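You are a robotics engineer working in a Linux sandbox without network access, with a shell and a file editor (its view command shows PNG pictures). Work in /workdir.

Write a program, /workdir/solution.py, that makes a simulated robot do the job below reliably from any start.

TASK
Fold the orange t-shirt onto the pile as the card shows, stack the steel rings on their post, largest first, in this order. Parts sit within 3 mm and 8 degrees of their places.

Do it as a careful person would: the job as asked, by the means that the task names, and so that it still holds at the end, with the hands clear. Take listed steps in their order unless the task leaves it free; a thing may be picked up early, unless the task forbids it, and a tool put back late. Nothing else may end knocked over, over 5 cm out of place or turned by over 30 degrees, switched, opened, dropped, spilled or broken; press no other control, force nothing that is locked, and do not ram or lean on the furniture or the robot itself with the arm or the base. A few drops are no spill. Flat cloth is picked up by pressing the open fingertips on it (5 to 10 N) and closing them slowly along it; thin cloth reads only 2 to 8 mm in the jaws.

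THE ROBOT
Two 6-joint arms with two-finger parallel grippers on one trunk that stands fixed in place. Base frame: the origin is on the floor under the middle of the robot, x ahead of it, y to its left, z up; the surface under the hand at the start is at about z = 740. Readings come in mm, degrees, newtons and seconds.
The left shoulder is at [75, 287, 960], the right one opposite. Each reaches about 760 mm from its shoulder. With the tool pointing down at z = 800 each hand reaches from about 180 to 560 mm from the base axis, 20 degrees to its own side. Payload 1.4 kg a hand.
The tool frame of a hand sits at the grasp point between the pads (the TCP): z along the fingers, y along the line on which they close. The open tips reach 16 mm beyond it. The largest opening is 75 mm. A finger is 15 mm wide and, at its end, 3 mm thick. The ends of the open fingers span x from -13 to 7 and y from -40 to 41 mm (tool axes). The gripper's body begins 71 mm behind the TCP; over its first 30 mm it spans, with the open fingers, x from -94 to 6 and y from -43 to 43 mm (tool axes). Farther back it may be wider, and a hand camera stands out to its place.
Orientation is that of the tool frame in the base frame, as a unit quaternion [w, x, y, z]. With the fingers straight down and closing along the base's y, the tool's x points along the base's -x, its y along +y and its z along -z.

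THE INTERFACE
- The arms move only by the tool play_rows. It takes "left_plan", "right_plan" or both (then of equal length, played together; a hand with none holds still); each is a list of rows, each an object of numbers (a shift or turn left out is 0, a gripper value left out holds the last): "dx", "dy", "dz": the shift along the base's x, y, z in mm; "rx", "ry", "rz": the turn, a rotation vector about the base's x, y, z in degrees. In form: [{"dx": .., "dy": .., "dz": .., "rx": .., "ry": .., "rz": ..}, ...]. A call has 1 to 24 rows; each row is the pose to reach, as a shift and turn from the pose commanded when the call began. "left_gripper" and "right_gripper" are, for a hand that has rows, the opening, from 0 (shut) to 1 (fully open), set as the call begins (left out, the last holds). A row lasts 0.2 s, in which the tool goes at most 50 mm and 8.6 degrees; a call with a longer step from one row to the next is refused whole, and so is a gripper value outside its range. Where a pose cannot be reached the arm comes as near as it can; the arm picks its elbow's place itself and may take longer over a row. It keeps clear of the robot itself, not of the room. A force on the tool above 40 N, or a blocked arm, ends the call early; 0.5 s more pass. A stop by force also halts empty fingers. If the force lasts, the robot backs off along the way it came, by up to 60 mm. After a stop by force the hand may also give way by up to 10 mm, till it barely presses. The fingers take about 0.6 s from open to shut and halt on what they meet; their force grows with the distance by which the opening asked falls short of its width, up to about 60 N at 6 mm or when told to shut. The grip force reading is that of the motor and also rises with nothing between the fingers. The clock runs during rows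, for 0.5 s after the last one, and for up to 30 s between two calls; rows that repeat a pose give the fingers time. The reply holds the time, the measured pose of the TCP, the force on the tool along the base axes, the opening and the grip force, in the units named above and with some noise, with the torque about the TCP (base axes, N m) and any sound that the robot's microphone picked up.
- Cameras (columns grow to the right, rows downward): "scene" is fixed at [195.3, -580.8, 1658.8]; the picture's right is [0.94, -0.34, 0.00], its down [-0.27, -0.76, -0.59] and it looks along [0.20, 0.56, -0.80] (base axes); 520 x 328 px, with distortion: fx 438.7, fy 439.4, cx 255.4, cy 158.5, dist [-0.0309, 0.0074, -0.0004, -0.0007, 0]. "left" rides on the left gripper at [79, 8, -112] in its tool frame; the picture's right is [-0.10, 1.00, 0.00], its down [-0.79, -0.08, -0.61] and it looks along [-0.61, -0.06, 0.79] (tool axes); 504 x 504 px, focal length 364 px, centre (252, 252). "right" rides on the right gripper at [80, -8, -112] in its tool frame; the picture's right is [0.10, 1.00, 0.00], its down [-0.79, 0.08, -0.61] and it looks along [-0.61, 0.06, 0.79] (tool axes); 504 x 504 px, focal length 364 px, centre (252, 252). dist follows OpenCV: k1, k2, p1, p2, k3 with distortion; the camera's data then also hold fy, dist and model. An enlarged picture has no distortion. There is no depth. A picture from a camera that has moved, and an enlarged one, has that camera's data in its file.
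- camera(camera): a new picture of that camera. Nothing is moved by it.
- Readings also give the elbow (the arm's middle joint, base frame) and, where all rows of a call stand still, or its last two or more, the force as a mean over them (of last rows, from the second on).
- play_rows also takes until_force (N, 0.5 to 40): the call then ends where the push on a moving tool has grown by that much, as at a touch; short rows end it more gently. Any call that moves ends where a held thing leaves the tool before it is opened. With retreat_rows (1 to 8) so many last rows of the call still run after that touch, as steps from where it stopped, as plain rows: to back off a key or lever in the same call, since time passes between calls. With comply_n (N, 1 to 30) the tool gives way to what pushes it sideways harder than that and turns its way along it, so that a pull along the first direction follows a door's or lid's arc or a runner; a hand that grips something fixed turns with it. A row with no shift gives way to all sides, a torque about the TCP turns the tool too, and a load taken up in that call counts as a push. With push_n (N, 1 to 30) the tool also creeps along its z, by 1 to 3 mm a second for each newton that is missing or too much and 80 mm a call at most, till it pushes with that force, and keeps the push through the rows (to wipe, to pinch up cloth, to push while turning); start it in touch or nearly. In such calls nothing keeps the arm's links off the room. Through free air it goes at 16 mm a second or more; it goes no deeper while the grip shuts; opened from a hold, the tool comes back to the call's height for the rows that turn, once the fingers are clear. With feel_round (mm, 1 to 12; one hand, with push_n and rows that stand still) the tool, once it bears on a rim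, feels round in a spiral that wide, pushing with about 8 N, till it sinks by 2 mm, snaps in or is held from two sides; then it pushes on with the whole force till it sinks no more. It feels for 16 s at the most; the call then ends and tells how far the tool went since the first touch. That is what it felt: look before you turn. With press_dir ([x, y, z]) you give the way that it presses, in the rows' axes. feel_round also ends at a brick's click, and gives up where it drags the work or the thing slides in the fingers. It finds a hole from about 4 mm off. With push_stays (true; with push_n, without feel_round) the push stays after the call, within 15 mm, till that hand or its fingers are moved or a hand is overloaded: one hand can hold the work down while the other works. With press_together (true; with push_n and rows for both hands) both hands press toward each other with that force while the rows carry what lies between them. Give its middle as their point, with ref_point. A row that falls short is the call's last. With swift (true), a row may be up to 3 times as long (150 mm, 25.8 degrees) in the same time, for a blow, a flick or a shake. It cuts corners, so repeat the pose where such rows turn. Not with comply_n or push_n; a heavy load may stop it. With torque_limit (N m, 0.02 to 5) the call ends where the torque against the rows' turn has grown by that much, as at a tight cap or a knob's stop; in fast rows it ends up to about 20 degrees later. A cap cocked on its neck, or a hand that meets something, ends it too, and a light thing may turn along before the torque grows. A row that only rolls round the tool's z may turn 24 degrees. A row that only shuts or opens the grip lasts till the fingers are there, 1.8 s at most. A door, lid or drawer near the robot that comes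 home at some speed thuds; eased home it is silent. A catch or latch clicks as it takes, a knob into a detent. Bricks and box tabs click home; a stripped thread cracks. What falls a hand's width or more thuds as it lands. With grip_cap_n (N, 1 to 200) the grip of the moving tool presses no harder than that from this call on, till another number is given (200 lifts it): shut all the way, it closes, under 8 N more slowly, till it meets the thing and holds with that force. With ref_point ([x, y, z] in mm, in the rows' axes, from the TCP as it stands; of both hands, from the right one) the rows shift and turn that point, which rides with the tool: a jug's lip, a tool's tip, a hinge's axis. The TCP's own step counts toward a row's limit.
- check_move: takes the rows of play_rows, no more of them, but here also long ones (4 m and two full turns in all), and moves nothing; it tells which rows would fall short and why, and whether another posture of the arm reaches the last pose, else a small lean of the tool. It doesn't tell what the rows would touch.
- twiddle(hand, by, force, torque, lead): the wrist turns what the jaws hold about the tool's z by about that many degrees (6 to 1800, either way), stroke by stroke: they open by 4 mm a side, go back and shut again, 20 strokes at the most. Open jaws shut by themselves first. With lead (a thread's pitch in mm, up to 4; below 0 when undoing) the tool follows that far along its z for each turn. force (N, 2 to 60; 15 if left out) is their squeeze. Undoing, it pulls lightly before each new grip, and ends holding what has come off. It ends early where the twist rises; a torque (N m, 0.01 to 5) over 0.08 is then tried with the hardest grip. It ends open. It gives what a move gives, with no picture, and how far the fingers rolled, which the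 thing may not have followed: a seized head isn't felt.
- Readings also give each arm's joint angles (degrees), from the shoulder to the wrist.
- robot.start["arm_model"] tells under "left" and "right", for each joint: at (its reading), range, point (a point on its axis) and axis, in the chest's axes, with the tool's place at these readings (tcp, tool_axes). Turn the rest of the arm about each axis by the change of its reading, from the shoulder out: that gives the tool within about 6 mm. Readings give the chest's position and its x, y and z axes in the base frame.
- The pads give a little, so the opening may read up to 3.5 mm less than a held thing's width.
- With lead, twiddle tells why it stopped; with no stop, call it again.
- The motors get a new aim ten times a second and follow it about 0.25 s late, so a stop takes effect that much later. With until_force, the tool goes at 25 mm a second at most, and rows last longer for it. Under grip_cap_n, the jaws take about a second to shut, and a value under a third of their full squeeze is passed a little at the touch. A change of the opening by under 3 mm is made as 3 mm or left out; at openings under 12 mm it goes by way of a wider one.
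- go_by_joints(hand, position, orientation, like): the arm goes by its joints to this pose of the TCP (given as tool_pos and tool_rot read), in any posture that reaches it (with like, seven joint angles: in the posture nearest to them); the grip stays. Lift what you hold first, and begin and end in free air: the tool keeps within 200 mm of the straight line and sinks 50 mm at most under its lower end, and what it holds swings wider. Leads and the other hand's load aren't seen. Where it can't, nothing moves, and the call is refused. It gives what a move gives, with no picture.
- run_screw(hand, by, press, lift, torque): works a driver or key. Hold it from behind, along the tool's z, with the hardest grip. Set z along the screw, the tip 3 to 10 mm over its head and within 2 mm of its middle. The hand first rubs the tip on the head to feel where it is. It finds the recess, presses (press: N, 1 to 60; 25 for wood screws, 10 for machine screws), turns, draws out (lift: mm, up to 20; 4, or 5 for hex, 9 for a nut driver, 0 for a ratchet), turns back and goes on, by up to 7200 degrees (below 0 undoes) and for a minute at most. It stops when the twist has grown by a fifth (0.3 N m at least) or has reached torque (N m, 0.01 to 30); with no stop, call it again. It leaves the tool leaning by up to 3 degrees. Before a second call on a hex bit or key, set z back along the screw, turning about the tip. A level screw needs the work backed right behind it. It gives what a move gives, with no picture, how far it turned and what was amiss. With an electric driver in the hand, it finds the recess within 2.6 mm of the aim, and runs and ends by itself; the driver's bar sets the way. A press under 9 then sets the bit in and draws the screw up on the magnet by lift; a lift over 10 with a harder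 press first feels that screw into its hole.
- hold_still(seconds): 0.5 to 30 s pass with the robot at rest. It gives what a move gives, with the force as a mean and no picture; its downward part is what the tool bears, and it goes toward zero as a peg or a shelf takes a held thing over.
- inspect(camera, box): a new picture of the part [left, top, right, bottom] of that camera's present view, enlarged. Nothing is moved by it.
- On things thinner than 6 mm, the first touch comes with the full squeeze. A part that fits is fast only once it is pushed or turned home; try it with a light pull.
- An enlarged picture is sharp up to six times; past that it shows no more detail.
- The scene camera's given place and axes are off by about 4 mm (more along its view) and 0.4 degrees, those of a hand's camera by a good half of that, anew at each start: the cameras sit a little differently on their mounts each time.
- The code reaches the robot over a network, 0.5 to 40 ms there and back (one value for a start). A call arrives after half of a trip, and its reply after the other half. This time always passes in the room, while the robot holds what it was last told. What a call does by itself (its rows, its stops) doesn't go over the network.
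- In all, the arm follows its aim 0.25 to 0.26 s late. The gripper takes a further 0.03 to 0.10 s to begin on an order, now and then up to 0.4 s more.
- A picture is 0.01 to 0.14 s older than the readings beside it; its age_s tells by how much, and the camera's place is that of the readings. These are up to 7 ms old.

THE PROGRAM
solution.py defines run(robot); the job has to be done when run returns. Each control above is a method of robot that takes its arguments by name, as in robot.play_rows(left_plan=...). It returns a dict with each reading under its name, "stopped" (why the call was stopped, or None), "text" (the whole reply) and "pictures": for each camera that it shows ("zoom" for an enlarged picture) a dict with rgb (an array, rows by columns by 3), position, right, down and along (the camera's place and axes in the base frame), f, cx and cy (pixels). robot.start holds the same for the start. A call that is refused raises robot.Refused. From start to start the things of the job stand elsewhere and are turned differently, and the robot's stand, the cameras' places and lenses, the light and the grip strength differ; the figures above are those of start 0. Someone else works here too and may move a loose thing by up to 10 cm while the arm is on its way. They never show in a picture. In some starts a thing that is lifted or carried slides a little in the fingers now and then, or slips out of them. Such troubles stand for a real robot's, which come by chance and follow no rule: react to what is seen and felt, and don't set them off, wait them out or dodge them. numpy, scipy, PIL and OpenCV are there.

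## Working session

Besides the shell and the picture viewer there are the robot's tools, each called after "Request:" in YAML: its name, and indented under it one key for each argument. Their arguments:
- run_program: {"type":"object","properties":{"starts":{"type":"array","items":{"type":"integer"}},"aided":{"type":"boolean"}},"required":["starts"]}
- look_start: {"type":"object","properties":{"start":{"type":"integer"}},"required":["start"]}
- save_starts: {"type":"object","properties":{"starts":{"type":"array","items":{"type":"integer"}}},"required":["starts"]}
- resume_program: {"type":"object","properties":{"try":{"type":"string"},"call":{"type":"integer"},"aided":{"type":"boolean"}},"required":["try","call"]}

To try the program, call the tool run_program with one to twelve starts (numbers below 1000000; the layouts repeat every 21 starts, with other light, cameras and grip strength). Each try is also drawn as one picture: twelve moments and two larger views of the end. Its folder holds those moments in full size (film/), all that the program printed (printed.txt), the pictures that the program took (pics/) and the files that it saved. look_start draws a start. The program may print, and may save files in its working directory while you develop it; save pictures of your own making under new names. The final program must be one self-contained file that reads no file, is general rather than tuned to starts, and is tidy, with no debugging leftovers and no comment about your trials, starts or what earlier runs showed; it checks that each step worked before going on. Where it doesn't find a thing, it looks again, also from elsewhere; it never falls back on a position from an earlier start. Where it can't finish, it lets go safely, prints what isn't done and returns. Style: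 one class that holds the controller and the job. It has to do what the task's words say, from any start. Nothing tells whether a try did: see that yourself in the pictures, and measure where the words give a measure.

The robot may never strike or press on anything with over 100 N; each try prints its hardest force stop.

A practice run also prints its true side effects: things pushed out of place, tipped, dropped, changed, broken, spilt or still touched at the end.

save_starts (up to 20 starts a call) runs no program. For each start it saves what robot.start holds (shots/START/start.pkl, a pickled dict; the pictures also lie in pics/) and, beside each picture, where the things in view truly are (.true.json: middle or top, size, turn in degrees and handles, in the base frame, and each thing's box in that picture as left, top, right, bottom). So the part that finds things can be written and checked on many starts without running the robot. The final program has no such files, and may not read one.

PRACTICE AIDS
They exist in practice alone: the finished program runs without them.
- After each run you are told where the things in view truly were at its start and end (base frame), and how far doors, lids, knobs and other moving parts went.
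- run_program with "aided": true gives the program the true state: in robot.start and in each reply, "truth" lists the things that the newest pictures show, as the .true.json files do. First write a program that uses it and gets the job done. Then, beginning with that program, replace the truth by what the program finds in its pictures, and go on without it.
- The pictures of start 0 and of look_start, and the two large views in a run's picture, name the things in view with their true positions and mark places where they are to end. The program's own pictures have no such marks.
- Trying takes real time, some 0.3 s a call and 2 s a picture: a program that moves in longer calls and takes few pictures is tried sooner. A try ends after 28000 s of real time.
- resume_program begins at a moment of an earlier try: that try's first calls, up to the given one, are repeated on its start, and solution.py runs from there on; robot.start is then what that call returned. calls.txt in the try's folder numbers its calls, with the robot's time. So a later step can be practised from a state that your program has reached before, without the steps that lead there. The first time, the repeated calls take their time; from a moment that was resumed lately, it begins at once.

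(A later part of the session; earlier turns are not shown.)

Request:
run_program:
  starts: [2268,2290,2312,2334,2357,2379,2402,2424,2447,2470,2495,2518]
  aided: true

```text
start 2268: the program ran to its end; ended at 243 s after 166 calls; force stops 0; side effects: none; picture: runs/034_start2268/film.png
truly, at the start (base frame, mm): orange t-shirt middle [415.0, 296.0, 742.0], its own corners (two of the hem, then the upper outer ends) [[185.0, 127.0, 742.0], [182.0, 460.0, 742.0], [527.0, 550.0, 743.0], [533.0, 45.0, 743.0]], the middle of its top edge [618.0, 298.0, 742.0], 100% lying open; large ballast ring middle [538.0, -168.0, 746.0], turned -92.0 degrees; medium ballast ring middle [569.0, -40.0, 746.0], turned -77.0 degrees; small ballast ring middle [487.0, -257.0, 746.0], turned 135.0 degrees; tiny ballast ring middle [605.0, -239.0, 746.0], turned 64.0 degrees; brown carton left bottom flap middle [250.0, -560.0, 748.0], turned to 0.0 degrees (shut 90.0, open 0.0); probe box middle [230.0, -360.0, 755.0], turned -87.0 degrees; brown carton left wall middle [335.0, -560.0, 748.0], turned to 2.0 degrees (shut 90.0, open 0.0); gauge block box middle [320.0, -360.0, 754.0], turned -94.0 degrees; brown carton front bottom flap middle [246.0, -595.0, 742.0], turned to 0.0 degrees (shut 90.0, open 0.0); brown carton middle [335.0, -595.0, 742.0], turned -90.0 degrees; load cell box middle [410.0, -360.0, 760.0], turned -85.0 degrees; brown carton left top flap middle [420.0, -560.0, 748.0], turned to 0.0 degrees (shut 90.0, open 0.0); brown carton front top flap middle [424.0, -595.0, 742.0], turned to 0.0 degrees (shut 90.0, open 0.0); brown carton back bottom flap middle [246.0, -745.0, 751.0], turned to 0.0 degrees (shut 90.0, open 0.0);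 brown carton back wall middle [335.0, -745.0, 751.0], turned to 178.0 degrees (shut 90.0, open 0.0)
truly, at the end (base frame, mm): orange t-shirt middle [289.0, -171.0, 795.0], its own corners (two of the hem, then the upper outer ends) [[404.0, -125.0, 799.0], [404.0, -221.0, 796.0], [301.0, -133.0, 797.0], [316.0, -187.0, 791.0]], the middle of its top edge [373.0, -173.0, 797.0], 25% lying open; large ballast ring middle [538.0, -168.0, 746.0], turned -92.0 degrees; medium ballast ring middle [569.0, -40.0, 746.0], turned -77.0 degrees; small ballast ring middle [487.0, -257.0, 746.0], turned 135.0 degrees; tiny ballast ring middle [605.0, -239.0, 746.0], turned 64.0 degrees; probe box middle [230.0, -360.0, 755.0], turned -87.0 degrees; gauge block box middle [320.0, -360.0, 754.0], turned -94.0 degrees; folded orange t-shirt middle [288.0, -175.0, 771.0], turned -87.0 degrees; folded orange t-shirt middle [299.0, -169.0, 750.0], turned -90.0 degrees; load cell box middle [410.0, -360.0, 760.0], turned -85.0 degrees; brown carton left bottom flap middle [250.0, -560.0, 748.0], turned to 0.0 degrees (shut 90.0, open 0.0); brown carton left wall middle [335.0, -560.0, 748.0], turned to 2.0 degrees (shut 90.0, open 0.0); address label middle [560.0, -380.0, 815.0], turned -90.0 degrees; brown carton front bottom flap middle [246.0, -595.0, 742.0], turned to 0.0 degrees (shut 90.0, open 0.0); brown carton left top flap middle [420.0, -560.0, 748.0], turned to 0.0 degrees (shut 90.0, open 0.0); brown carton middle [335.0, -595.0, 742.0], turned -90.0 degrees
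truly, parts that move: brown carton left bottom flap turns from 90 (shut) to 0 (open) degrees: 0 at the start, 0 to 0 on the way, 0 at the end; brown carton left wall turns from 90 (shut) to 0 (open) degrees: 2 at the start, 2 to 2 on the way, 2 at the end; brown carton front bottom flap turns from 90 (shut) to 0 (open) degrees: 0 at the start, 0 to 0 on the way, 0 at the end; brown carton left top flap turns from 90 (shut) to 0 (open) degrees: 0 at the start, 0 to 0 on the way, 0 at the end; brown carton front top flap turns from 90 (shut) to 0 (open) degrees: 0 at the start, 0 to 0 on the way, 0 at the end; brown carton back bottom flap turns from 90 (shut) to 0 (open) degrees: 0 at the start, 0 to 0 on the way, 0 at the end; brown carton back wall turns from 90 (shut) to 0 (open) degrees: 178 at the start, 178 to 178 on the way, 178 at the end

start 2290: the program ran to its end; ended at 249 s after 164 calls; force stops 0; side effects: none; picture: runs/034_start2290/film.png
truly, at the start (base frame, mm): orange t-shirt middle [411.0, 298.0, 742.0], its own corners (two of the hem, then the upper outer ends) [[196.0, 110.0, 742.0], [165.0, 442.0, 742.0], [502.0, 559.0, 743.0], [549.0, 57.0, 743.0]], the middle of its top edge [613.0, 316.0, 742.0], 100% lying open; large ballast ring middle [480.0, -180.0, 746.0], turned -90.0 degrees; medium ballast ring middle [606.0, -109.0, 746.0], turned -51.0 degrees; small ballast ring middle [597.0, -243.0, 746.0], turned 15.0 degrees; tiny ballast ring middle [479.0, 4.0, 746.0], turned 140.0 degrees; probe box middle [230.0, -360.0, 755.0], turned -87.0 degrees; brown carton left bottom flap middle [250.0, -560.0, 748.0], turned to 0.0 degrees (shut 90.0, open 0.0); gauge block box middle [320.0, -360.0, 754.0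], turned -94.0 degrees; brown carton left wall middle [335.0, -560.0, 748.0], turned to 2.0 degrees (shut 90.0, open 0.0); brown carton front bottom flap middle [246.0, -595.0, 742.0], turned to 0.0 degrees (shut 90.0, open 0.0); folded orange t-shirt middle [292.0, -92.0, 771.0], turned -91.0 degrees; load cell box middle [410.0, -360.0, 760.0], turned -85.0 degrees; brown carton middle [335.0, -595.0, 742.0], turned -90.0 degrees; folded orange t-shirt middle [302.0, -90.0, 750.0], turned -94.0 degrees; brown carton left top flap middle [420.0, -560.0, 748.0], turned to 0.0 degrees (shut 90.0, open 0.0); brown carton front top flap middle [424.0, -595.0, 742.0], turned to 0.0 degrees (shut 90.0, open 0.0)
truly, at the end (base frame, mm): orange t-shirt middle [285.0, -81.0, 797.0], its own corners (two of the hem, then the upper outer ends) [[392.0, -47.0, 791.0], [390.0, -130.0, 792.0], [291.0, -7.0, 791.0], [307.0, -106.0, 804.0]], the middle of its top edge [376.0, -91.0, 800.0], 24% lying open; large ballast ring middle [480.0, -180.0, 746.0], turned -90.0 degrees; medium ballast ring middle [606.0, -109.0, 746.0], turned -51.0 degrees; small ballast ring middle [597.0, -243.0, 746.0], turned 15.0 degrees; tiny ballast ring middle [479.0, 4.0, 746.0], turned 140.0 degrees; probe box middle [230.0, -360.0, 755.0], turned -87.0 degrees; gauge block box middle [320.0, -360.0, 754.0], turned -94.0 degrees; folded orange t-shirt middle [292.0, -92.0, 771.0], turned -91.0 degrees; folded orange t-shirt middle [302.0, -90.0, 750.0], turned -94.0 degrees; load cell box middle [410.0, -360.0, 760.0], turned -85.0 degrees; brown carton left bottom flap middle [250.0, -560.0, 748.0], turned to 0.0 degrees (shut 90.0, open 0.0); brown carton left wall middle [335.0, -560.0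, 748.0], turned to 2.0 degrees (shut 90.0, open 0.0); address label middle [560.0, -380.0, 815.0], turned -90.0 degrees; brown carton front bottom flap middle [246.0, -595.0, 742.0], turned to 0.0 degrees (shut 90.0, open 0.0); brown carton left top flap middle [420.0, -560.0, 748.0], turned to 0.0 degrees (shut 90.0, open 0.0); brown carton middle [335.0, -595.0, 742.0], turned -90.0 degrees
truly, parts that move: brown carton left bottom flap turns from 90 (shut) to 0 (open) degrees: 0 at the start, 0 to 0 on the way, 0 at the end; brown carton left wall turns from 90 (shut) to 0 (open) degrees: 2 at the start, 2 to 2 on the way, 2 at the end; brown carton front bottom flap turns from 90 (shut) to 0 (open) degrees: 0 at the start, 0 to 0 on the way, 0 at the end; brown carton left top flap turns from 90 (shut) to 0 (open) degrees: 0 at the start, 0 to 0 on the way, 0 at the end; brown carton front top flap turns from 90 (shut) to 0 (open) degrees: 0 at the start, 0 to 0 on the way, 0 at the end; brown carton back bottom flap turns from 90 (shut) to 0 (open) degrees: 0 at the start, 0 to 0 on the way, 0 at the end; brown carton back wall turns from 90 (shut) to 0 (open) degrees: 178 at the start, 178 to 178 on the way, 178 at the end

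start 2312: the program ran to its end; ended at 264 s after 178 calls; force stops 0; side effects: none; picture: runs/034_start2312/film.png
truly, at the start (base frame, mm): orange t-shirt middle [416.0, 297.0, 742.0], its own corners (two of the hem, then the upper outer ends) [[206.0, 103.0, 742.0], [166.0, 434.0, 742.0], [499.0, 561.0, 743.0], [561.0, 60.0, 743.0]], the middle of its top edge [617.0, 322.0, 742.0], 100% lying open; large ballast ring middle [490.0, -164.0, 746.0], turned -93.0 degrees; medium ballast ring middle [565.0, -47.0, 746.0], turned 99.0 degrees; small ballast ring middle [403.0, 33.0, 746.0], turned -107.0 degrees; tiny ballast ring middle [533.0, -235.0, 746.0], turned 107.0 degrees; probe box middle [230.0, -360.0, 755.0], turned -87.0 degrees; brown carton left bottom flap middle [250.0, -560.0, 748.0], turned to 0.0 degrees (shut 90.0, open 0.0); gauge block box middle [320.0, -360.0, 754.0], turned -94.0 degrees; brown carton left wall middle [335.0, -560.0, 748.0], turned to 2.0 degrees (shut 90.0, open 0.0); brown carton front bottom flap middle [246.0, -595.0, 742.0], turned to 0.0 degrees (shut 90.0, open 0.0); brown carton middle [335.0, -595.0, 742.0], turned -90.0 degrees; load cell box middle [410.0, -360.0, 760.0], turned -85.0 degrees; brown carton left top flap middle [420.0, -560.0, 748.0], turned to 0.0 degrees (shut 90.0, open 0.0); brown carton front top flap middle [424.0, -595.0, 742.0], turned to 0.0 degrees (shut 90.0, open 0.0); address label middle [560.0, -380.0, 815.0], turned -90.0 degrees; folded orange t-shirt middle [288.0, -162.0, 771.0], turned -86.0 degrees
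truly, at the end (base frame, mm): orange t-shirt middle [298.0, -158.0, 795.0], its own corners (two of the hem, then the upper outer ends) [[394.0, -98.0, 800.0], [413.0, -198.0, 787.0], [302.0, -100.0, 791.0], [321.0, -143.0, 800.0]], the middle of its top edge [393.0, -134.0, 796.0], 25% lying open; large ballast ring middle [490.0, -164.0, 746.0], turned -93.0 degrees; medium ballast ring middle [565.0, -47.0, 746.0], turned 99.0 degrees; small ballast ring middle [403.0, 33.0, 746.0], turned -107.0 degrees; tiny ballast ring middle [533.0, -235.0, 746.0], turned 107.0 degrees; probe box middle [230.0, -360.0, 755.0], turned -87.0 degrees; gauge block box middle [320.0, -360.0, 754.0], turned -94.0 degrees; folded orange t-shirt middle [300.0, -155.0, 750.0], turned -88.0 degrees; folded orange t-shirt middle [288.0, -162.0, 771.0], turned -86.0 degrees; load cell box middle [410.0, -360.0, 760.0], turned -85.0 degrees; brown carton left bottom flap middle [250.0, -560.0, 748.0], turned to 0.0 degrees (shut 90.0, open 0.0); brown carton left wall middle [335.0, -560.0, 748.0], turned to 2.0 degrees (shut 90.0, open 0.0); address label middle [560.0, -380.0, 815.0], turned -90.0 degrees; brown carton front bottom flap middle [246.0, -595.0, 742.0], turned to 0.0 degrees (shut 90.0, open 0.0); brown carton left top flap middle [420.0, -560.0, 748.0], turned to 0.0 degrees (shut 90.0, open 0.0); brown carton middle [335.0, -595.0, 742.0], turned -90.0 degrees
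truly, parts that move: brown carton left bottom flap turns from 90 (shut) to 0 (open) degrees: 0 at the start, 0 to 0 on the way, 0 at the end; brown carton left wall turns from 90 (shut) to 0 (open) degrees: 2 at the start, 2 to 2 on the way, 2 at the end; brown carton front bottom flap turns from 90 (shut) to 0 (open) degrees: 0 at the start, 0 to 0 on the way, 0 at the end; brown carton left top flap turns from 90 (shut) to 0 (open) degrees: 0 at the start, 0 to 0 on the way, 0 at the end; brown carton front top flap turns from 90 (shut) to 0 (open) degrees: 0 at the start, 0 to 0 on the way, 0 at the end; brown carton back bottom flap turns from 90 (shut) to 0 (open) degrees: 0 at the start, 0 to 0 on the way, 0 at the end

start 2334: the program ran to its end; ended at 237 s after 163 calls; force stops 0; side effects: none; picture: runs/034_start2334/film.png
truly, at the start (base frame, mm): orange t-shirt middle [422.0, 295.0, 742.0], its own corners (two of the hem, then the upper outer ends) [[202.0, 114.0, 742.0], [180.0, 446.0, 742.0], [520.0, 555.0, 743.0], [553.0, 51.0, 743.0]], the middle of its top edge [624.0, 309.0, 742.0], 100% lying open; large ballast ring middle [537.0, -164.0, 746.0], turned -82.0 degrees; medium ballast ring middle [558.0, -44.0, 746.0], turned 98.0 degrees; small ballast ring middle [642.0, -273.0, 746.0], turned 107.0 degrees; tiny ballast ring middle [483.0, -242.0, 746.0], turned 168.0 degrees; brown carton left bottom flap middle [250.0, -560.0, 748.0], turned to 0.0 degrees (shut 90.0, open 0.0); probe box middle [230.0, -360.0, 755.0], turned -87.0 degrees; brown carton left wall middle [335.0, -560.0, 748.0], turned to 2.0 degrees (shut 90.0, open 0.0); brown carton front bottom flap middle [246.0, -595.0, 742.0],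 turned to 0.0 degrees (shut 90.0, open 0.0); gauge block box middle [320.0, -360.0, 754.0], turned -94.0 degrees; folded orange t-shirt middle [300.0, -141.0, 771.0], turned -90.0 degrees; brown carton middle [335.0, -595.0, 742.0], turned -90.0 degrees; folded orange t-shirt middle [310.0, -138.0, 750.0], turned -93.0 degrees; load cell box middle [410.0, -360.0, 760.0], turned -85.0 degrees; brown carton left top flap middle [420.0, -560.0, 748.0], turned to 0.0 degrees (shut 90.0, open 0.0); brown carton front top flap middle [424.0, -595.0, 742.0], turned to 0.0 degrees (shut 90.0, open 0.0)
truly, at the end (base frame, mm): orange t-shirt middle [277.0, -166.0, 797.0], its own corners (two of the hem, then the upper outer ends) [[407.0, -81.0, 806.0], [397.0, -203.0, 801.0], [261.0, -121.0, 810.0], [291.0, -170.0, 797.0]], the middle of its top edge [279.0, -228.0, 817.0], 29% lying open; large ballast ring middle [537.0, -164.0, 746.0], turned -82.0 degrees; medium ballast ring middle [558.0, -44.0, 746.0], turned 98.0 degrees; small ballast ring middle [642.0, -273.0, 746.0], turned 107.0 degrees; tiny ballast ring middle [483.0, -242.0, 746.0], turned 168.0 degrees; probe box middle [230.0, -360.0, 755.0], turned -87.0 degrees; folded orange t-shirt middle [300.0, -141.0, 771.0], turned -90.0 degrees; folded orange t-shirt middle [310.0, -138.0, 750.0], turned -93.0 degrees; gauge block box middle [320.0, -360.0, 754.0], turned -94.0 degrees; load cell box middle [410.0, -360.0, 760.0], turned -85.0 degrees; brown carton left bottom flap middle [250.0, -560.0, 748.0], turned to 0.0 degrees (shut 90.0, open 0.0); brown carton left wall middle [335.0, -560.0, 748.0], turned to 2.0 degrees (shut 90.0, open 0.0); address label middle [560.0, -380.0, 815.0], turned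 -90.0 degrees; brown carton front bottom flap middle [246.0, -595.0, 742.0], turned to 0.0 degrees (shut 90.0, open 0.0); brown carton left top flap middle [420.0, -560.0, 748.0], turned to 0.0 degrees (shut 90.0, open 0.0); brown carton middle [335.0, -595.0, 742.0], turned -90.0 degrees
truly, parts that move: brown carton left bottom flap turns from 90 (shut) to 0 (open) degrees: 0 at the start, 0 to 0 on the way, 0 at the end; brown carton left wall turns from 90 (shut) to 0 (open) degrees: 2 at the start, 2 to 2 on the way, 2 at the end; brown carton front bottom flap turns from 90 (shut) to 0 (open) degrees: 0 at the start, 0 to 0 on the way, 0 at the end; brown carton left top flap turns from 90 (shut) to 0 (open) degrees: 0 at the start, 0 to 0 on the way, 0 at the end; brown carton front top flap turns from 90 (shut) to 0 (open) degrees: 0 at the start, 0 to 0 on the way, 0 at the end; brown carton back bottom flap turns from 90 (shut) to 0 (open) degrees: 0 at the start, 0 to 0 on the way, 0 at the end; brown carton back wall turns from 90 (shut) to 0 (open) degrees: 178 at the start, 178 to 178 on the way, 178 at the end

start 2357: the program ran to its end; ended at 247 s after 166 calls; force stops 0; side effects: none; picture: runs/034_start2357/film.png
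truly, at the start (base frame, mm): orange t-shirt middle [458.0, 316.0, 742.0], its own corners (two of the hem, then the upper outer ends) [[232.0, 142.0, 742.0], [221.0, 475.0, 742.0], [565.0, 572.0, 743.0], [581.0, 68.0, 743.0]], the middle of its top edge [661.0, 323.0, 742.0], 100% lying open; large ballast ring middle [480.0, -180.0, 746.0], turned -90.0 degrees; medium ballast ring middle [602.0, -74.0, 746.0], turned 22.0 degrees; small ballast ring middle [553.0, -213.0, 746.0], turned 129.0 degrees; tiny ballast ring middle [671.0, -269.0, 746.0], turned 53.0 degrees; brown carton left bottom flap middle [250.0, -560.0, 748.0], turned to 0.0 degrees (shut 90.0, open 0.0); folded orange t-shirt middle [285.0, -98.0, 771.0], turned -88.0 degrees; probe box middle [230.0, -360.0, 755.0], turned -87.0 degrees; brown carton left wall middle [335.0, -560.0, 748.0], turned to 2.0 degrees (shut 90.0, open 0.0); folded orange t-shirt middle [295.0, -94.0, 750.0], turned -91.0 degrees; brown carton front bottom flap middle [246.0, -595.0, 742.0], turned to 0.0 degrees (shut 90.0, open 0.0); gauge block box middle [320.0, -360.0, 754.0], turned -94.0 degrees; brown carton middle [335.0, -595.0, 742.0], turned -90.0 degrees; load cell box middle [410.0, -360.0, 760.0], turned -85.0 degrees; brown carton left top flap middle [420.0, -560.0, 748.0], turned to 0.0 degrees (shut 90.0, open 0.0); brown carton front top flap middle [424.0, -595.0, 742.0], turned to 0.0 degrees (shut 90.0, open 0.0)
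truly, at the end (base frame, mm): orange t-shirt middle [276.0, -97.0, 795.0], its own corners (two of the hem, then the upper outer ends) [[388.0, -56.0, 800.0], [385.0, -147.0, 805.0], [287.0, -44.0, 791.0], [275.0, -155.0, 795.0]], the middle of its top edge [351.0, -102.0, 800.0], 27% lying open; large ballast ring middle [480.0, -180.0, 746.0], turned -90.0 degrees; medium ballast ring middle [602.0, -74.0, 746.0], turned 22.0 degrees; small ballast ring middle [553.0, -213.0, 746.0], turned 129.0 degrees; tiny ballast ring middle [671.0, -269.0, 746.0], turned 53.0 degrees; folded orange t-shirt middle [285.0, -98.0, 771.0], turned -88.0 degrees; folded orange t-shirt middle [295.0, -94.0, 750.0], turned -91.0 degrees; probe box middle [230.0, -360.0, 755.0], turned -87.0 degrees; gauge block box middle [320.0, -360.0, 754.0], turned -94.0 degrees; load cell box middle [410.0, -360.0, 760.0], turned -85.0 degrees; brown carton left bottom flap middle [250.0, -560.0, 748.0], turned to 0.0 degrees (shut 90.0, open 0.0); brown carton left wall middle [335.0, -560.0, 748.0], turned to 2.0 degrees (shut 90.0, open 0.0); address label middle [560.0, -380.0, 815.0], turned -90.0 degrees; brown carton front bottom flap middle [246.0, -595.0, 742.0], turned to 0.0 degrees (shut 90.0, open 0.0); brown carton left top flap middle [420.0, -560.0, 748.0], turned to 0.0 degrees (shut 90.0, open 0.0); brown carton middle [335.0, -595.0, 742.0], turned -90.0 degrees
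truly, parts that move: brown carton left bottom flap turns from 90 (shut) to 0 (open) degrees: 0 at the start, 0 to 0 on the way, 0 at the end; brown carton left wall turns from 90 (shut) to 0 (open) degrees: 2 at the start, 2 to 2 on the way, 2 at the end; brown carton front bottom flap turns from 90 (shut) to 0 (open) degrees: 0 at the start, 0 to 0 on the way, 0 at the end; brown carton left top flap turns from 90 (shut) to 0 (open) degrees: 0 at the start, 0 to 0 on the way, 0 at the end; brown carton front top flap turns from 90 (shut) to 0 (open) degrees: 0 at the start, 0 to 0 on the way, 0 at the end; brown carton back bottom flap turns from 90 (shut) to 0 (open) degrees: 0 at the start, 0 to 0 on the way, 0 at the end

start 2379: the program ran to its end; ended at 253 s after 174 calls; force stops 0; side effects: none; picture: runs/034_start2379/film.png
truly, at the start (base frame, mm): orange t-shirt middle [448.0, 327.0, 742.0], its own corners (two of the hem, then the upper outer ends) [[225.0, 150.0, 742.0], [209.0, 483.0, 742.0], [551.0, 585.0, 743.0], [575.0, 81.0, 743.0]], the middle of its top edge [651.0, 337.0, 742.0], 100% lying open; large ballast ring middle [485.0, -200.0, 746.0], turned -3.0 degrees; medium ballast ring middle [566.0, -89.0, 746.0], turned -52.0 degrees; small ballast ring middle [605.0, -170.0, 746.0], turned -39.0 degrees; tiny ballast ring middle [558.0, -278.0, 746.0], turned 44.0 degrees; brown carton left bottom flap middle [250.0, -560.0, 748.0], turned to 0.0 degrees (shut 90.0, open 0.0); probe box middle [230.0, -360.0, 755.0], turned -87.0 degrees; brown carton left wall middle [335.0, -560.0, 748.0], turned to 2.0 degrees (shut 90.0, open 0.0); brown carton front bottom flap middle [246.0, -595.0, 742.0],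 turned to 0.0 degrees (shut 90.0, open 0.0); gauge block box middle [320.0, -360.0, 754.0], turned -94.0 degrees; brown carton middle [335.0, -595.0, 742.0], turned -90.0 degrees; folded orange t-shirt middle [292.0, -121.0, 771.0], turned -88.0 degrees; brown carton left top flap middle [420.0, -560.0, 748.0], turned to 0.0 degrees (shut 90.0, open 0.0); load cell box middle [410.0, -360.0, 760.0], turned -85.0 degrees; folded orange t-shirt middle [302.0, -116.0, 750.0], turned -91.0 degrees; brown carton front top flap middle [424.0, -595.0, 742.0], turned to 0.0 degrees (shut 90.0, open 0.0)
truly, at the end (base frame, mm): orange t-shirt middle [288.0, -127.0, 794.0], its own corners (two of the hem, then the upper outer ends) [[396.0, -61.0, 811.0], [404.0, -164.0, 802.0], [299.0, -102.0, 790.0], [295.0, -187.0, 799.0]], the middle of its top edge [376.0, -113.0, 788.0], 27% lying open; large ballast ring middle [485.0, -200.0, 746.0], turned -3.0 degrees; medium ballast ring middle [566.0, -89.0, 746.0], turned -52.0 degrees; small ballast ring middle [605.0, -170.0, 746.0], turned -39.0 degrees; tiny ballast ring middle [558.0, -278.0, 746.0], turned 44.0 degrees; folded orange t-shirt middle [292.0, -121.0, 771.0], turned -88.0 degrees; folded orange t-shirt middle [302.0, -116.0, 750.0], turned -91.0 degrees; probe box middle [230.0, -360.0, 755.0], turned -87.0 degrees; gauge block box middle [320.0, -360.0, 754.0], turned -94.0 degrees; load cell box middle [410.0, -360.0, 760.0], turned -85.0 degrees; brown carton left bottom flap middle [250.0, -560.0, 748.0], turned to 0.0 degrees (shut 90.0, open 0.0); brown carton left wall middle [335.0, -560.0, 748.0], turned to 2.0 degrees (shut 90.0, open 0.0); address label middle [560.0, -380.0, 815.0], turned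 -90.0 degrees; brown carton front bottom flap middle [246.0, -595.0, 742.0], turned to 0.0 degrees (shut 90.0, open 0.0); brown carton left top flap middle [420.0, -560.0, 748.0], turned to 0.0 degrees (shut 90.0, open 0.0); brown carton middle [335.0, -595.0, 742.0], turned -90.0 degrees
truly, parts that move: brown carton left bottom flap turns from 90 (shut) to 0 (open) degrees: 0 at the start, 0 to 0 on the way, 0 at the end; brown carton left wall turns from 90 (shut) to 0 (open) degrees: 2 at the start, 2 to 2 on the way, 2 at the end; brown carton front bottom flap turns from 90 (shut) to 0 (open) degrees: 0 at the start, 0 to 0 on the way, 0 at the end; brown carton left top flap turns from 90 (shut) to 0 (open) degrees: 0 at the start, 0 to 0 on the way, 0 at the end; brown carton front top flap turns from 90 (shut) to 0 (open) degrees: 0 at the start, 0 to 0 on the way, 0 at the end; brown carton back bottom flap turns from 90 (shut) to 0 (open) degrees: 0 at the start, 0 to 0 on the way, 0 at the end; brown carton back wall turns from 90 (shut) to 0 (open) degrees: 178 at the start, 178 to 178 on the way, 178 at the end

start 2402: the program ran to its end; ended at 241 s after 162 calls; force stops 1, the hardest at 40 N; side effects: none; picture: runs/034_start2402/film.png
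truly, at the start (base frame, mm): orange t-shirt middle [410.0, 299.0, 742.0], its own corners (two of the hem, then the upper outer ends) [[194.0, 113.0, 742.0], [165.0, 444.0, 742.0], [502.0, 560.0, 743.0], [546.0, 57.0, 743.0]], the middle of its top edge [612.0, 316.0, 742.0], 100% lying open; large ballast ring middle [578.0, -137.0, 746.0], turned 79.0 degrees; medium ballast ring middle [623.0, 83.0, 746.0], turned -89.0 degrees; small ballast ring middle [494.0, -263.0, 746.0], turned -98.0 degrees; tiny ballast ring middle [567.0, -254.0, 746.0], turned -172.0 degrees; brown carton left bottom flap middle [250.0, -560.0, 748.0], turned to 0.0 degrees (shut 90.0, open 0.0); probe box middle [230.0, -360.0, 755.0], turned -87.0 degrees; gauge block box middle [320.0, -360.0, 754.0], turned -94.0 degrees; brown carton left wall middle [335.0, -560.0, 748.0], turned to 2.0 degrees (shut 90.0, open 0.0); brown carton front bottom flap middle [246.0, -595.0, 742.0], turned to 0.0 degrees (shut 90.0, open 0.0); brown carton middle [335.0, -595.0, 742.0], turned -90.0 degrees; load cell box middle [410.0, -360.0, 760.0], turned -85.0 degrees; brown carton left top flap middle [420.0, -560.0, 748.0], turned to 0.0 degrees (shut 90.0, open 0.0); brown carton front top flap middle [424.0, -595.0, 742.0], turned to 0.0 degrees (shut 90.0, open 0.0); folded orange t-shirt middle [297.0, -151.0, 771.0], turned -90.0 degrees; folded orange t-shirt middle [307.0, -148.0, 750.0], turned -93.0 degrees
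truly, at the end (base frame, mm): orange t-shirt middle [295.0, -143.0, 795.0], its own corners (two of the hem, then the upper outer ends) [[416.0, -65.0, 788.0], [405.0, -152.0, 799.0], [291.0, -85.0, 793.0], [299.0, -215.0, 796.0]], the middle of its top edge [374.0, -141.0, 800.0], 26% lying open; large ballast ring middle [578.0, -137.0, 746.0], turned 79.0 degrees; medium ballast ring middle [623.0, 83.0, 746.0], turned -89.0 degrees; small ballast ring middle [494.0, -263.0, 746.0], turned -98.0 degrees; tiny ballast ring middle [567.0, -254.0, 746.0], turned -172.0 degrees; probe box middle [230.0, -360.0, 755.0], turned -87.0 degrees; gauge block box middle [320.0, -360.0, 754.0], turned -94.0 degrees; folded orange t-shirt middle [297.0, -151.0, 771.0], turned -90.0 degrees; folded orange t-shirt middle [307.0, -148.0, 750.0], turned -93.0 degrees; load cell box middle [410.0, -360.0, 760.0], turned -85.0 degrees; brown carton left bottom flap middle [250.0, -560.0, 748.0], turned to 0.0 degrees (shut 90.0, open 0.0); brown carton left wall middle [335.0, -560.0, 748.0], turned to 2.0 degrees (shut 90.0, open 0.0); address label middle [560.0, -380.0, 815.0], turned -90.0 degrees; brown carton front bottom flap middle [246.0, -595.0, 742.0], turned to 0.0 degrees (shut 90.0, open 0.0); brown carton left top flap middle [420.0, -560.0, 748.0], turned to 0.0 degrees (shut 90.0, open 0.0); brown carton middle [335.0, -595.0, 742.0], turned -90.0 degrees
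truly, parts that move: brown carton left bottom flap turns from 90 (shut) to 0 (open) degrees: 0 at the start, 0 to 0 on the way, 0 at the end; brown carton left wall turns from 90 (shut) to 0 (open) degrees: 2 at the start, 2 to 2 on the way, 2 at the end; brown carton front bottom flap turns from 90 (shut) to 0 (open) degrees: 0 at the start, 0 to 0 on the way, 0 at the end; brown carton left top flap turns from 90 (shut) to 0 (open) degrees: 0 at the start, 0 to 0 on the way, 0 at the end; brown carton front top flap turns from 90 (shut) to 0 (open) degrees: 0 at the start, 0 to 0 on the way, 0 at the end; brown carton back bottom flap turns from 90 (shut) to 0 (open) degrees: 0 at the start, 0 to 0 on the way, 0 at the end; brown carton back top flap turns from 90 (shut) to 0 (open) degrees: 0 at the start, 0 to 0 on the way, 0 at the end; brown carton back wall turns from 90 (shut) to 0 (open) degrees: 178 at the start, 178 to 178 on the way, 178 at the end

start 2424: the program ran to its end; ended at 255 s after 176 calls; force stops 0; side effects: dummy tee is still touched; picture: runs/034_start2424/film.png
truly, at the start (base frame, mm): orange t-shirt middle [412.0, 244.0, 742.0], its own corners (two of the hem, then the upper outer ends) [[181.0, 77.0, 742.0], [181.0, 410.0, 742.0], [527.0, 496.0, 743.0], [527.0, -8.0, 743.0]], the middle of its top edge [615.0, 244.0, 742.0], 100% lying open; large ballast ring middle [488.0, -303.0, 746.0], turned 11.0 degrees; medium ballast ring middle [598.0, -114.0, 746.0], turned 55.0 degrees; small ballast ring middle [600.0, -321.0, 746.0], turned -139.0 degrees; tiny ballast ring middle [522.0, -193.0, 746.0], turned 9.0 degrees; probe box middle [230.0, -410.0, 755.0], turned -87.0 degrees; gauge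 block box middle [320.0, -410.0, 754.0], turned -94.0 degrees; brown carton left bottom flap middle [250.0, -610.0, 748.0], turned to 0.0 degrees (shut 90.0, open 0.0); brown carton left wall middle [335.0, -610.0, 748.0], turned to 2.0 degrees (shut 90.0, open 0.0); brown carton front bottom flap middle [246.0, -645.0, 742.0], turned to 0.0 degrees (shut 90.0, open 0.0); load cell box middle [410.0, -410.0, 760.0], turned -85.0 degrees; folded orange t-shirt middle [289.0, -177.0, 771.0], turned -85.0 degrees; brown carton middle [335.0, -645.0, 742.0], turned -90.0 degrees; folded orange t-shirt middle [301.0, -170.0, 750.0], turned -88.0 degrees; brown carton left top flap middle [420.0, -610.0, 748.0], turned to 0.0 degrees (shut 90.0, open 0.0); brown carton front top flap middle [424.0, -645.0, 742.0], turned to 0.0 degrees (shut 90.0, open 0.0)
truly, at the end (base frame, mm): orange t-shirt middle [234.0, -234.0, 825.0], its own corners (two of the hem, then the upper outer ends) [[182.0, -245.0, 833.0], [211.0, -336.0, 880.0], [229.0, -192.0, 820.0], [186.0, -263.0, 799.0]], the middle of its top edge [183.0, -207.0, 816.0], 19% lying open; large ballast ring middle [488.0, -303.0, 746.0], turned 11.0 degrees; medium ballast ring middle [598.0, -114.0, 746.0], turned 55.0 degrees; small ballast ring middle [600.0, -321.0, 746.0], turned -139.0 degrees; tiny ballast ring middle [522.0, -193.0, 746.0], turned 9.0 degrees; folded orange t-shirt middle [290.0, -177.0, 771.0], turned -86.0 degrees; folded orange t-shirt middle [301.0, -170.0, 750.0], turned -88.0 degrees; probe box middle [230.0, -410.0, 755.0], turned -87.0 degrees; gauge block box middle [320.0, -410.0, 754.0], turned -94.0 degrees; load cell box middle [410.0, -410.0, 760.0], turned -85.0 degrees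; address label middle [560.0, -430.0, 815.0], turned -90.0 degrees; brown carton left bottom flap middle [250.0, -610.0, 748.0], turned to 0.0 degrees (shut 90.0, open 0.0); brown carton left wall middle [335.0, -610.0, 748.0], turned to 2.0 degrees (shut 90.0, open 0.0); label feeder middle [586.0, -430.0, 777.0], turned -90.0 degrees; brown carton left top flap middle [420.0, -610.0, 748.0], turned to 0.0 degrees (shut 90.0, open 0.0); brown carton front bottom flap middle [246.0, -645.0, 742.0], turned to 0.0 degrees (shut 90.0, open 0.0)
truly, parts that move: brown carton left bottom flap turns from 90 (shut) to 0 (open) degrees: 0 at the start, 0 to 0 on the way, 0 at the end; brown carton left wall turns from 90 (shut) to 0 (open) degrees: 2 at the start, 2 to 2 on the way, 2 at the end; brown carton front bottom flap turns from 90 (shut) to 0 (open) degrees: 0 at the start, 0 to 0 on the way, 0 at the end; brown carton left top flap turns from 90 (shut) to 0 (open) degrees: 0 at the start, 0 to 0 on the way, 0 at the end; brown carton front top flap turns from 90 (shut) to 0 (open) degrees: 0 at the start, 0 to 0 on the way, 0 at the end; brown carton back bottom flap turns from 90 (shut) to 0 (open) degrees: 0 at the start, 0 to 0 on the way, 0 at the end; brown carton back wall turns from 90 (shut) to 0 (open) degrees: 178 at the start, 178 to 178 on the way, 178 at the end

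start 2447: the program ran to its end; ended at 268 s after 190 calls; force stops 0; side effects: none; picture: runs/034_start2447/film.png
truly, at the start (base frame, mm): orange t-shirt middle [424.0, 227.0, 742.0], its own corners (two of the hem, then the upper outer ends) [[204.0, 46.0, 742.0], [182.0, 378.0, 742.0], [522.0, 487.0, 743.0], [555.0, -17.0, 743.0]], the middle of its top edge [626.0, 241.0, 742.0], 100% lying open; large ballast ring middle [491.0, -247.0, 746.0], turned -111.0 degrees; medium ballast ring middle [591.0, -194.0, 746.0], turned -174.0 degrees; small ballast ring middle [594.0, -306.0, 746.0], turned -123.0 degrees; tiny ballast ring middle [520.0, -316.0, 746.0], turned -101.0 degrees; probe box middle [230.0, -460.0, 755.0], turned -87.0 degrees; gauge block box middle [320.0, -460.0, 754.0], turned -94.0 degrees; brown carton left bottom flap middle [250.0, -660.0, 748.0], turned to 0.0 degrees (shut 90.0, open 0.0); folded orange t-shirt middle [293.0, -240.0, 771.0], turned -88.0 degrees; load cell box middle [410.0, -460.0, 760.0], turned -85.0 degrees; brown carton left wall middle [335.0, -660.0, 748.0], turned to 2.0 degrees (shut 90.0, open 0.0); folded orange t-shirt middle [303.0, -235.0, 750.0], turned -91.0 degrees; brown carton front bottom flap middle [246.0, -695.0, 742.0], turned to 0.0 degrees (shut 90.0, open 0.0); brown carton middle [335.0, -695.0, 742.0], turned -90.0 degrees; brown carton left top flap middle [420.0, -660.0, 748.0], turned to 0.0 degrees (shut 90.0, open 0.0); brown carton front top flap middle [424.0, -695.0, 742.0], turned to 0.0 degrees (shut 90.0, open 0.0)
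truly, at the end (base frame, mm): orange t-shirt middle [290.0, -242.0, 799.0], its own corners (two of the hem, then the upper outer ends) [[401.0, -197.0, 795.0], [389.0, -258.0, 787.0], [298.0, -179.0, 791.0], [307.0, -310.0, 799.0]], the middle of its top edge [370.0, -233.0, 810.0], 23% lying open; large ballast ring middle [491.0, -247.0, 746.0], turned -111.0 degrees; medium ballast ring middle [591.0, -194.0, 746.0], turned -174.0 degrees; small ballast ring middle [594.0, -306.0, 746.0], turned -123.0 degrees; tiny ballast ring middle [520.0, -316.0, 746.0], turned -101.0 degrees; folded orange t-shirt middle [293.0, -240.0, 771.0], turned -88.0 degrees; folded orange t-shirt middle [303.0, -235.0, 750.0], turned -91.0 degrees; probe box middle [230.0, -460.0, 755.0], turned -87.0 degrees; gauge block box middle [320.0, -460.0, 754.0], turned -94.0 degrees; load cell box middle [410.0, -460.0, 760.0], turned -85.0 degrees; address label middle [560.0, -480.0, 815.0], turned -90.0 degrees; brown carton left bottom flap middle [250.0, -660.0, 748.0], turned to 0.0 degrees (shut 90.0, open 0.0); label feeder middle [586.0, -480.0, 777.0], turned -90.0 degrees; brown carton left wall middle [335.0, -660.0, 748.0], turned to 2.0 degrees (shut 90.0, open 0.0); brown carton left top flap middle [420.0, -660.0, 748.0], turned to 0.0 degrees (shut 90.0, open 0.0); brown carton front bottom flap middle [246.0, -695.0, 742.0], turned to 0.0 degrees (shut 90.0, open 0.0)
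truly, parts that move: brown carton left bottom flap turns from 90 (shut) to 0 (open) degrees: 0 at the start, 0 to 0 on the way, 0 at the end; brown carton left wall turns from 90 (shut) to 0 (open) degrees: 2 at the start, 2 to 2 on the way, 2 at the end; brown carton front bottom flap turns from 90 (shut) to 0 (open) degrees: 0 at the start, 0 to 0 on the way, 0 at the end; brown carton left top flap turns from 90 (shut) to 0 (open) degrees: 0 at the start, 0 to 0 on the way, 0 at the end; brown carton front top flap turns from 90 (shut) to 0 (open) degrees: 0 at the start, 0 to 0 on the way, 0 at the end; brown carton back bottom flap turns from 90 (shut) to 0 (open) degrees: 0 at the start, 0 to 0 on the way, 0 at the end; brown carton back wall turns from 90 (shut) to 0 (open) degrees: 178 at the start, 178 to 178 on the way, 178 at the end

start 2470: the program ran to its end; ended at 253 s after 169 calls; force stops 0; side effects: none; picture: runs/034_start2470/film.png
truly, at the start (base frame, mm): orange t-shirt middle [422.0, 263.0, 742.0], its own corners (two of the hem, then the upper outer ends) [[208.0, 74.0, 742.0], [175.0, 406.0, 742.0], [512.0, 525.0, 743.0], [561.0, 23.0, 743.0]], the middle of its top edge [624.0, 282.0, 742.0], 100% lying open; large ballast ring middle [539.0, -214.0, 746.0], turned 6.0 degrees; medium ballast ring middle [605.0, -102.0, 746.0], turned -100.0 degrees; small ballast ring middle [545.0, -324.0, 746.0], turned 140.0 degrees; tiny ballast ring middle [471.0, -325.0, 746.0], turned -75.0 degrees; folded orange t-shirt middle [295.0, -171.0, 771.0], turned -89.0 degrees; folded orange t-shirt middle [305.0, -167.0, 750.0], turned -92.0 degrees; gauge block box middle [320.0, -410.0, 754.0], turned -94.0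 degrees; load cell box middle [410.0, -410.0, 760.0], turned -85.0 degrees; address label middle [560.0, -430.0, 815.0], turned -90.0 degrees; label feeder middle [586.0, -430.0, 777.0], turned -90.0 degrees
truly, at the end (base frame, mm): orange t-shirt middle [295.0, -176.0, 796.0], its own corners (two of the hem, then the upper outer ends) [[403.0, -109.0, 791.0], [394.0, -224.0, 790.0], [302.0, -112.0, 791.0], [315.0, -234.0, 804.0]], the middle of its top edge [388.0, -171.0, 803.0], 23% lying open; large ballast ring middle [539.0, -214.0, 746.0], turned 6.0 degrees; medium ballast ring middle [605.0, -102.0, 746.0], turned -100.0 degrees; small ballast ring middle [545.0, -324.0, 746.0], turned 140.0 degrees; tiny ballast ring middle [471.0, -325.0, 746.0], turned -75.0 degrees; folded orange t-shirt middle [295.0, -171.0, 771.0], turned -89.0 degrees; folded orange t-shirt middle [305.0, -167.0, 750.0], turned -92.0 degrees; probe box middle [230.0, -410.0, 755.0], turned -87.0 degrees; gauge block box middle [320.0, -410.0, 754.0], turned -94.0 degrees; load cell box middle [410.0, -410.0, 760.0], turned -85.0 degrees; address label middle [560.0, -430.0, 815.0], turned -90.0 degrees; brown carton left bottom flap middle [250.0, -610.0, 748.0], turned to 0.0 degrees (shut 90.0, open 0.0); brown carton left wall middle [335.0, -610.0, 748.0], turned to 2.0 degrees (shut 90.0, open 0.0); label feeder middle [586.0, -430.0, 777.0], turned -90.0 degrees; brown carton left top flap middle [420.0, -610.0, 748.0], turned to 0.0 degrees (shut 90.0, open 0.0); brown carton front bottom flap middle [246.0, -645.0, 742.0], turned to 0.0 degrees (shut 90.0, open 0.0)
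truly, parts that move: brown carton left top flap turns from 90 (shut) to 0 (open) degrees: 0 at the start, 0 to 0 on the way, 0 at the end; brown carton front top flap turns from 90 (shut) to 0 (open) degrees: 0 at the start, 0 to 0 on the way, 0 at the end; brown carton left wall turns from 90 (shut) to 0 (open) degrees: 2 at the start, 2 to 2 on the way, 2 at the end; brown carton left bottom flap turns from 90 (shut) to 0 (open) degrees: 0 at the start, 0 to 0 on the way, 0 at the end; brown carton front bottom flap turns from 90 (shut) to 0 (open) degrees: 0 at the start, 0 to 0 on the way, 0 at the end

start 2495: the program ran to its end; ended at 245 s after 168 calls; force stops 1, the hardest at 40 N; side effects: none; picture: runs/034_start2495/film.png
truly, at the start (base frame, mm): orange t-shirt middle [422.0, 245.0, 742.0], its own corners (two of the hem, then the upper outer ends) [[202.0, 63.0, 742.0], [180.0, 396.0, 742.0], [520.0, 504.0, 743.0], [553.0, 0.0, 743.0]], the middle of its top edge [624.0, 258.0, 742.0], 100% lying open; large ballast ring middle [518.0, -225.0, 746.0], turned 117.0 degrees; medium ballast ring middle [516.0, -325.0, 746.0], turned -9.0 degrees; small ballast ring middle [510.0, -52.0, 746.0], turned -176.0 degrees; tiny ballast ring middle [576.0, -147.0, 746.0], turned 19.0 degrees; probe box middle [230.0, -410.0, 755.0], turned -87.0 degrees; gauge block box middle [320.0, -410.0, 754.0], turned -94.0 degrees; brown carton left bottom flap middle [250.0, -610.0, 748.0], turned to 0.0 degrees (shut 90.0, open 0.0); brown carton left wall middle [335.0, -610.0, 748.0], turned to 2.0 degrees (shut 90.0, open 0.0); load cell box middle [410.0, -410.0, 760.0], turned -85.0 degrees; brown carton front bottom flap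 middle [246.0, -645.0, 742.0], turned to 0.0 degrees (shut 90.0, open 0.0); brown carton middle [335.0, -645.0, 742.0], turned -90.0 degrees; brown carton left top flap middle [420.0, -610.0, 748.0], turned to 0.0 degrees (shut 90.0, open 0.0); brown carton front top flap middle [424.0, -645.0, 742.0], turned to 0.0 degrees (shut 90.0, open 0.0); folded orange t-shirt middle [295.0, -155.0, 771.0], turned -94.0 degrees; folded orange t-shirt middle [305.0, -156.0, 750.0], turned -97.0 degrees
truly, at the end (base frame, mm): orange t-shirt middle [293.0, -145.0, 794.0], its own corners (two of the hem, then the upper outer ends) [[413.0, -105.0, 795.0], [402.0, -202.0, 796.0], [305.0, -83.0, 792.0], [298.0, -207.0, 795.0]], the middle of its top edge [387.0, -157.0, 799.0], 27% lying open; large ballast ring middle [518.0, -225.0, 746.0], turned 117.0 degrees; medium ballast ring middle [516.0, -325.0, 746.0], turned -9.0 degrees; small ballast ring middle [510.0, -52.0, 746.0], turned -176.0 degrees; tiny ballast ring middle [576.0, -147.0, 746.0], turned 19.0 degrees; probe box middle [230.0, -410.0, 755.0], turned -87.0 degrees; folded orange t-shirt middle [295.0, -155.0, 771.0], turned -94.0 degrees; folded orange t-shirt middle [305.0, -156.0, 750.0], turned -97.0 degrees; gauge block box middle [320.0, -410.0, 754.0], turned -94.0 degrees; load cell box middle [410.0, -410.0, 760.0], turned -85.0 degrees; address label middle [560.0, -430.0, 815.0], turned -90.0 degrees; brown carton left bottom flap middle [250.0, -610.0, 748.0], turned to 0.0 degrees (shut 90.0, open 0.0); brown carton left wall middle [335.0, -610.0, 748.0], turned to 2.0 degrees (shut 90.0, open 0.0); label feeder middle [586.0, -430.0, 777.0], turned -90.0 degrees; brown carton left top flap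 middle [420.0, -610.0, 748.0], turned to 0.0 degrees (shut 90.0, open 0.0); brown carton middle [335.0, -645.0, 742.0], turned -90.0 degrees
truly, parts that move: brown carton left bottom flap turns from 90 (shut) to 0 (open) degrees: 0 at the start, 0 to 0 on the way, 0 at the end; brown carton left wall turns from 90 (shut) to 0 (open) degrees: 2 at the start, 2 to 2 on the way, 2 at the end; brown carton front bottom flap turns from 90 (shut) to 0 (open) degrees: 0 at the start, 0 to 0 on the way, 0 at the end; brown carton left top flap turns from 90 (shut) to 0 (open) degrees: 0 at the start, 0 to 0 on the way, 0 at the end; brown carton front top flap turns from 90 (shut) to 0 (open) degrees: 0 at the start, 0 to 0 on the way, 0 at the end; brown carton back bottom flap turns from 90 (shut) to 0 (open) degrees: 0 at the start, 0 to 0 on the way, 0 at the end

start 2518: the program ran to its end; ended at 232 s after 175 calls; force stops 2, the hardest at 40 N; side effects: none; picture: runs/034_start2518/film.png
truly, at the start (base frame, mm): orange t-shirt middle [415.0, 208.0, 742.0], its own corners (two of the hem, then the upper outer ends) [[191.0, 32.0, 742.0], [177.0, 365.0, 742.0], [519.0, 465.0, 743.0], [540.0, -39.0, 743.0]], the middle of its top edge [618.0, 217.0, 742.0], 100% lying open; large ballast ring middle [540.0, -295.0, 746.0], turned -19.0 degrees; medium ballast ring middle [658.0, -5.0, 746.0], turned -61.0 degrees; small ballast ring middle [620.0, -196.0, 746.0], turned 16.0 degrees; tiny ballast ring middle [490.0, -411.0, 746.0], turned -135.0 degrees; probe box middle [230.0, -460.0, 755.0], turned -87.0 degrees; gauge block box middle [320.0, -460.0, 754.0], turned -94.0 degrees; brown carton left bottom flap middle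 [250.0, -660.0, 748.0], turned to 0.0 degrees (shut 90.0, open 0.0); load cell box middle [410.0, -460.0, 760.0], turned -85.0 degrees; brown carton left wall middle [335.0, -660.0, 748.0], turned to 2.0 degrees (shut 90.0, open 0.0); brown carton front bottom flap middle [246.0, -695.0, 742.0], turned to 0.0 degrees (shut 90.0, open 0.0); brown carton middle [335.0, -695.0, 742.0], turned -90.0 degrees; folded orange t-shirt middle [305.0, -255.0, 771.0], turned -84.0 degrees; brown carton left top flap middle [420.0, -660.0, 748.0], turned to 0.0 degrees (shut 90.0, open 0.0); folded orange t-shirt middle [317.0, -246.0, 750.0], turned -86.0 degrees; brown carton front top flap middle [424.0, -695.0, 742.0], turned to 0.0 degrees (shut 90.0, open 0.0)
truly, at the end (base frame, mm): orange t-shirt middle [444.0, 187.0, 754.0], its own corners (two of the hem, then the upper outer ends) [[410.0, 322.0, 742.0], [329.0, 184.0, 772.0], [468.0, 252.0, 754.0], [384.0, 156.0, 754.0]], the middle of its top edge [359.0, 221.0, 742.0], 24% lying open; large ballast ring middle [540.0, -295.0, 746.0], turned -19.0 degrees; medium ballast ring middle [658.0, -5.0, 746.0], turned -61.0 degrees; small ballast ring middle [620.0, -196.0, 746.0], turned 16.0 degrees; tiny ballast ring middle [490.0, -411.0, 746.0], turned -135.0 degrees; folded orange t-shirt middle [317.0, -246.0, 750.0], turned -86.0 degrees; folded orange t-shirt middle [305.0, -255.0, 771.0], turned -84.0 degrees
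truly, parts that move: brown carton left bottom flap turns from 90 (shut) to 0 (open) degrees: 0 at the start, 0 to 0 on the way, 0 at the end; brown carton left wall turns from 90 (shut) to 0 (open) degrees: 2 at the start, 2 to 2 on the way, 2 at the end; brown carton front bottom flap turns from 90 (shut) to 0 (open) degrees: 0 at the start, 0 to 0 on the way, 0 at the end; brown carton left top flap turns from 90 (shut) to 0 (open) degrees: 0 at the start, 0 to 0 on the way, 0 at the end; brown carton front top flap turns from 90 (shut) to 0 (open) degrees: 0 at the start, 0 to 0 on the way, 0 at the end
```

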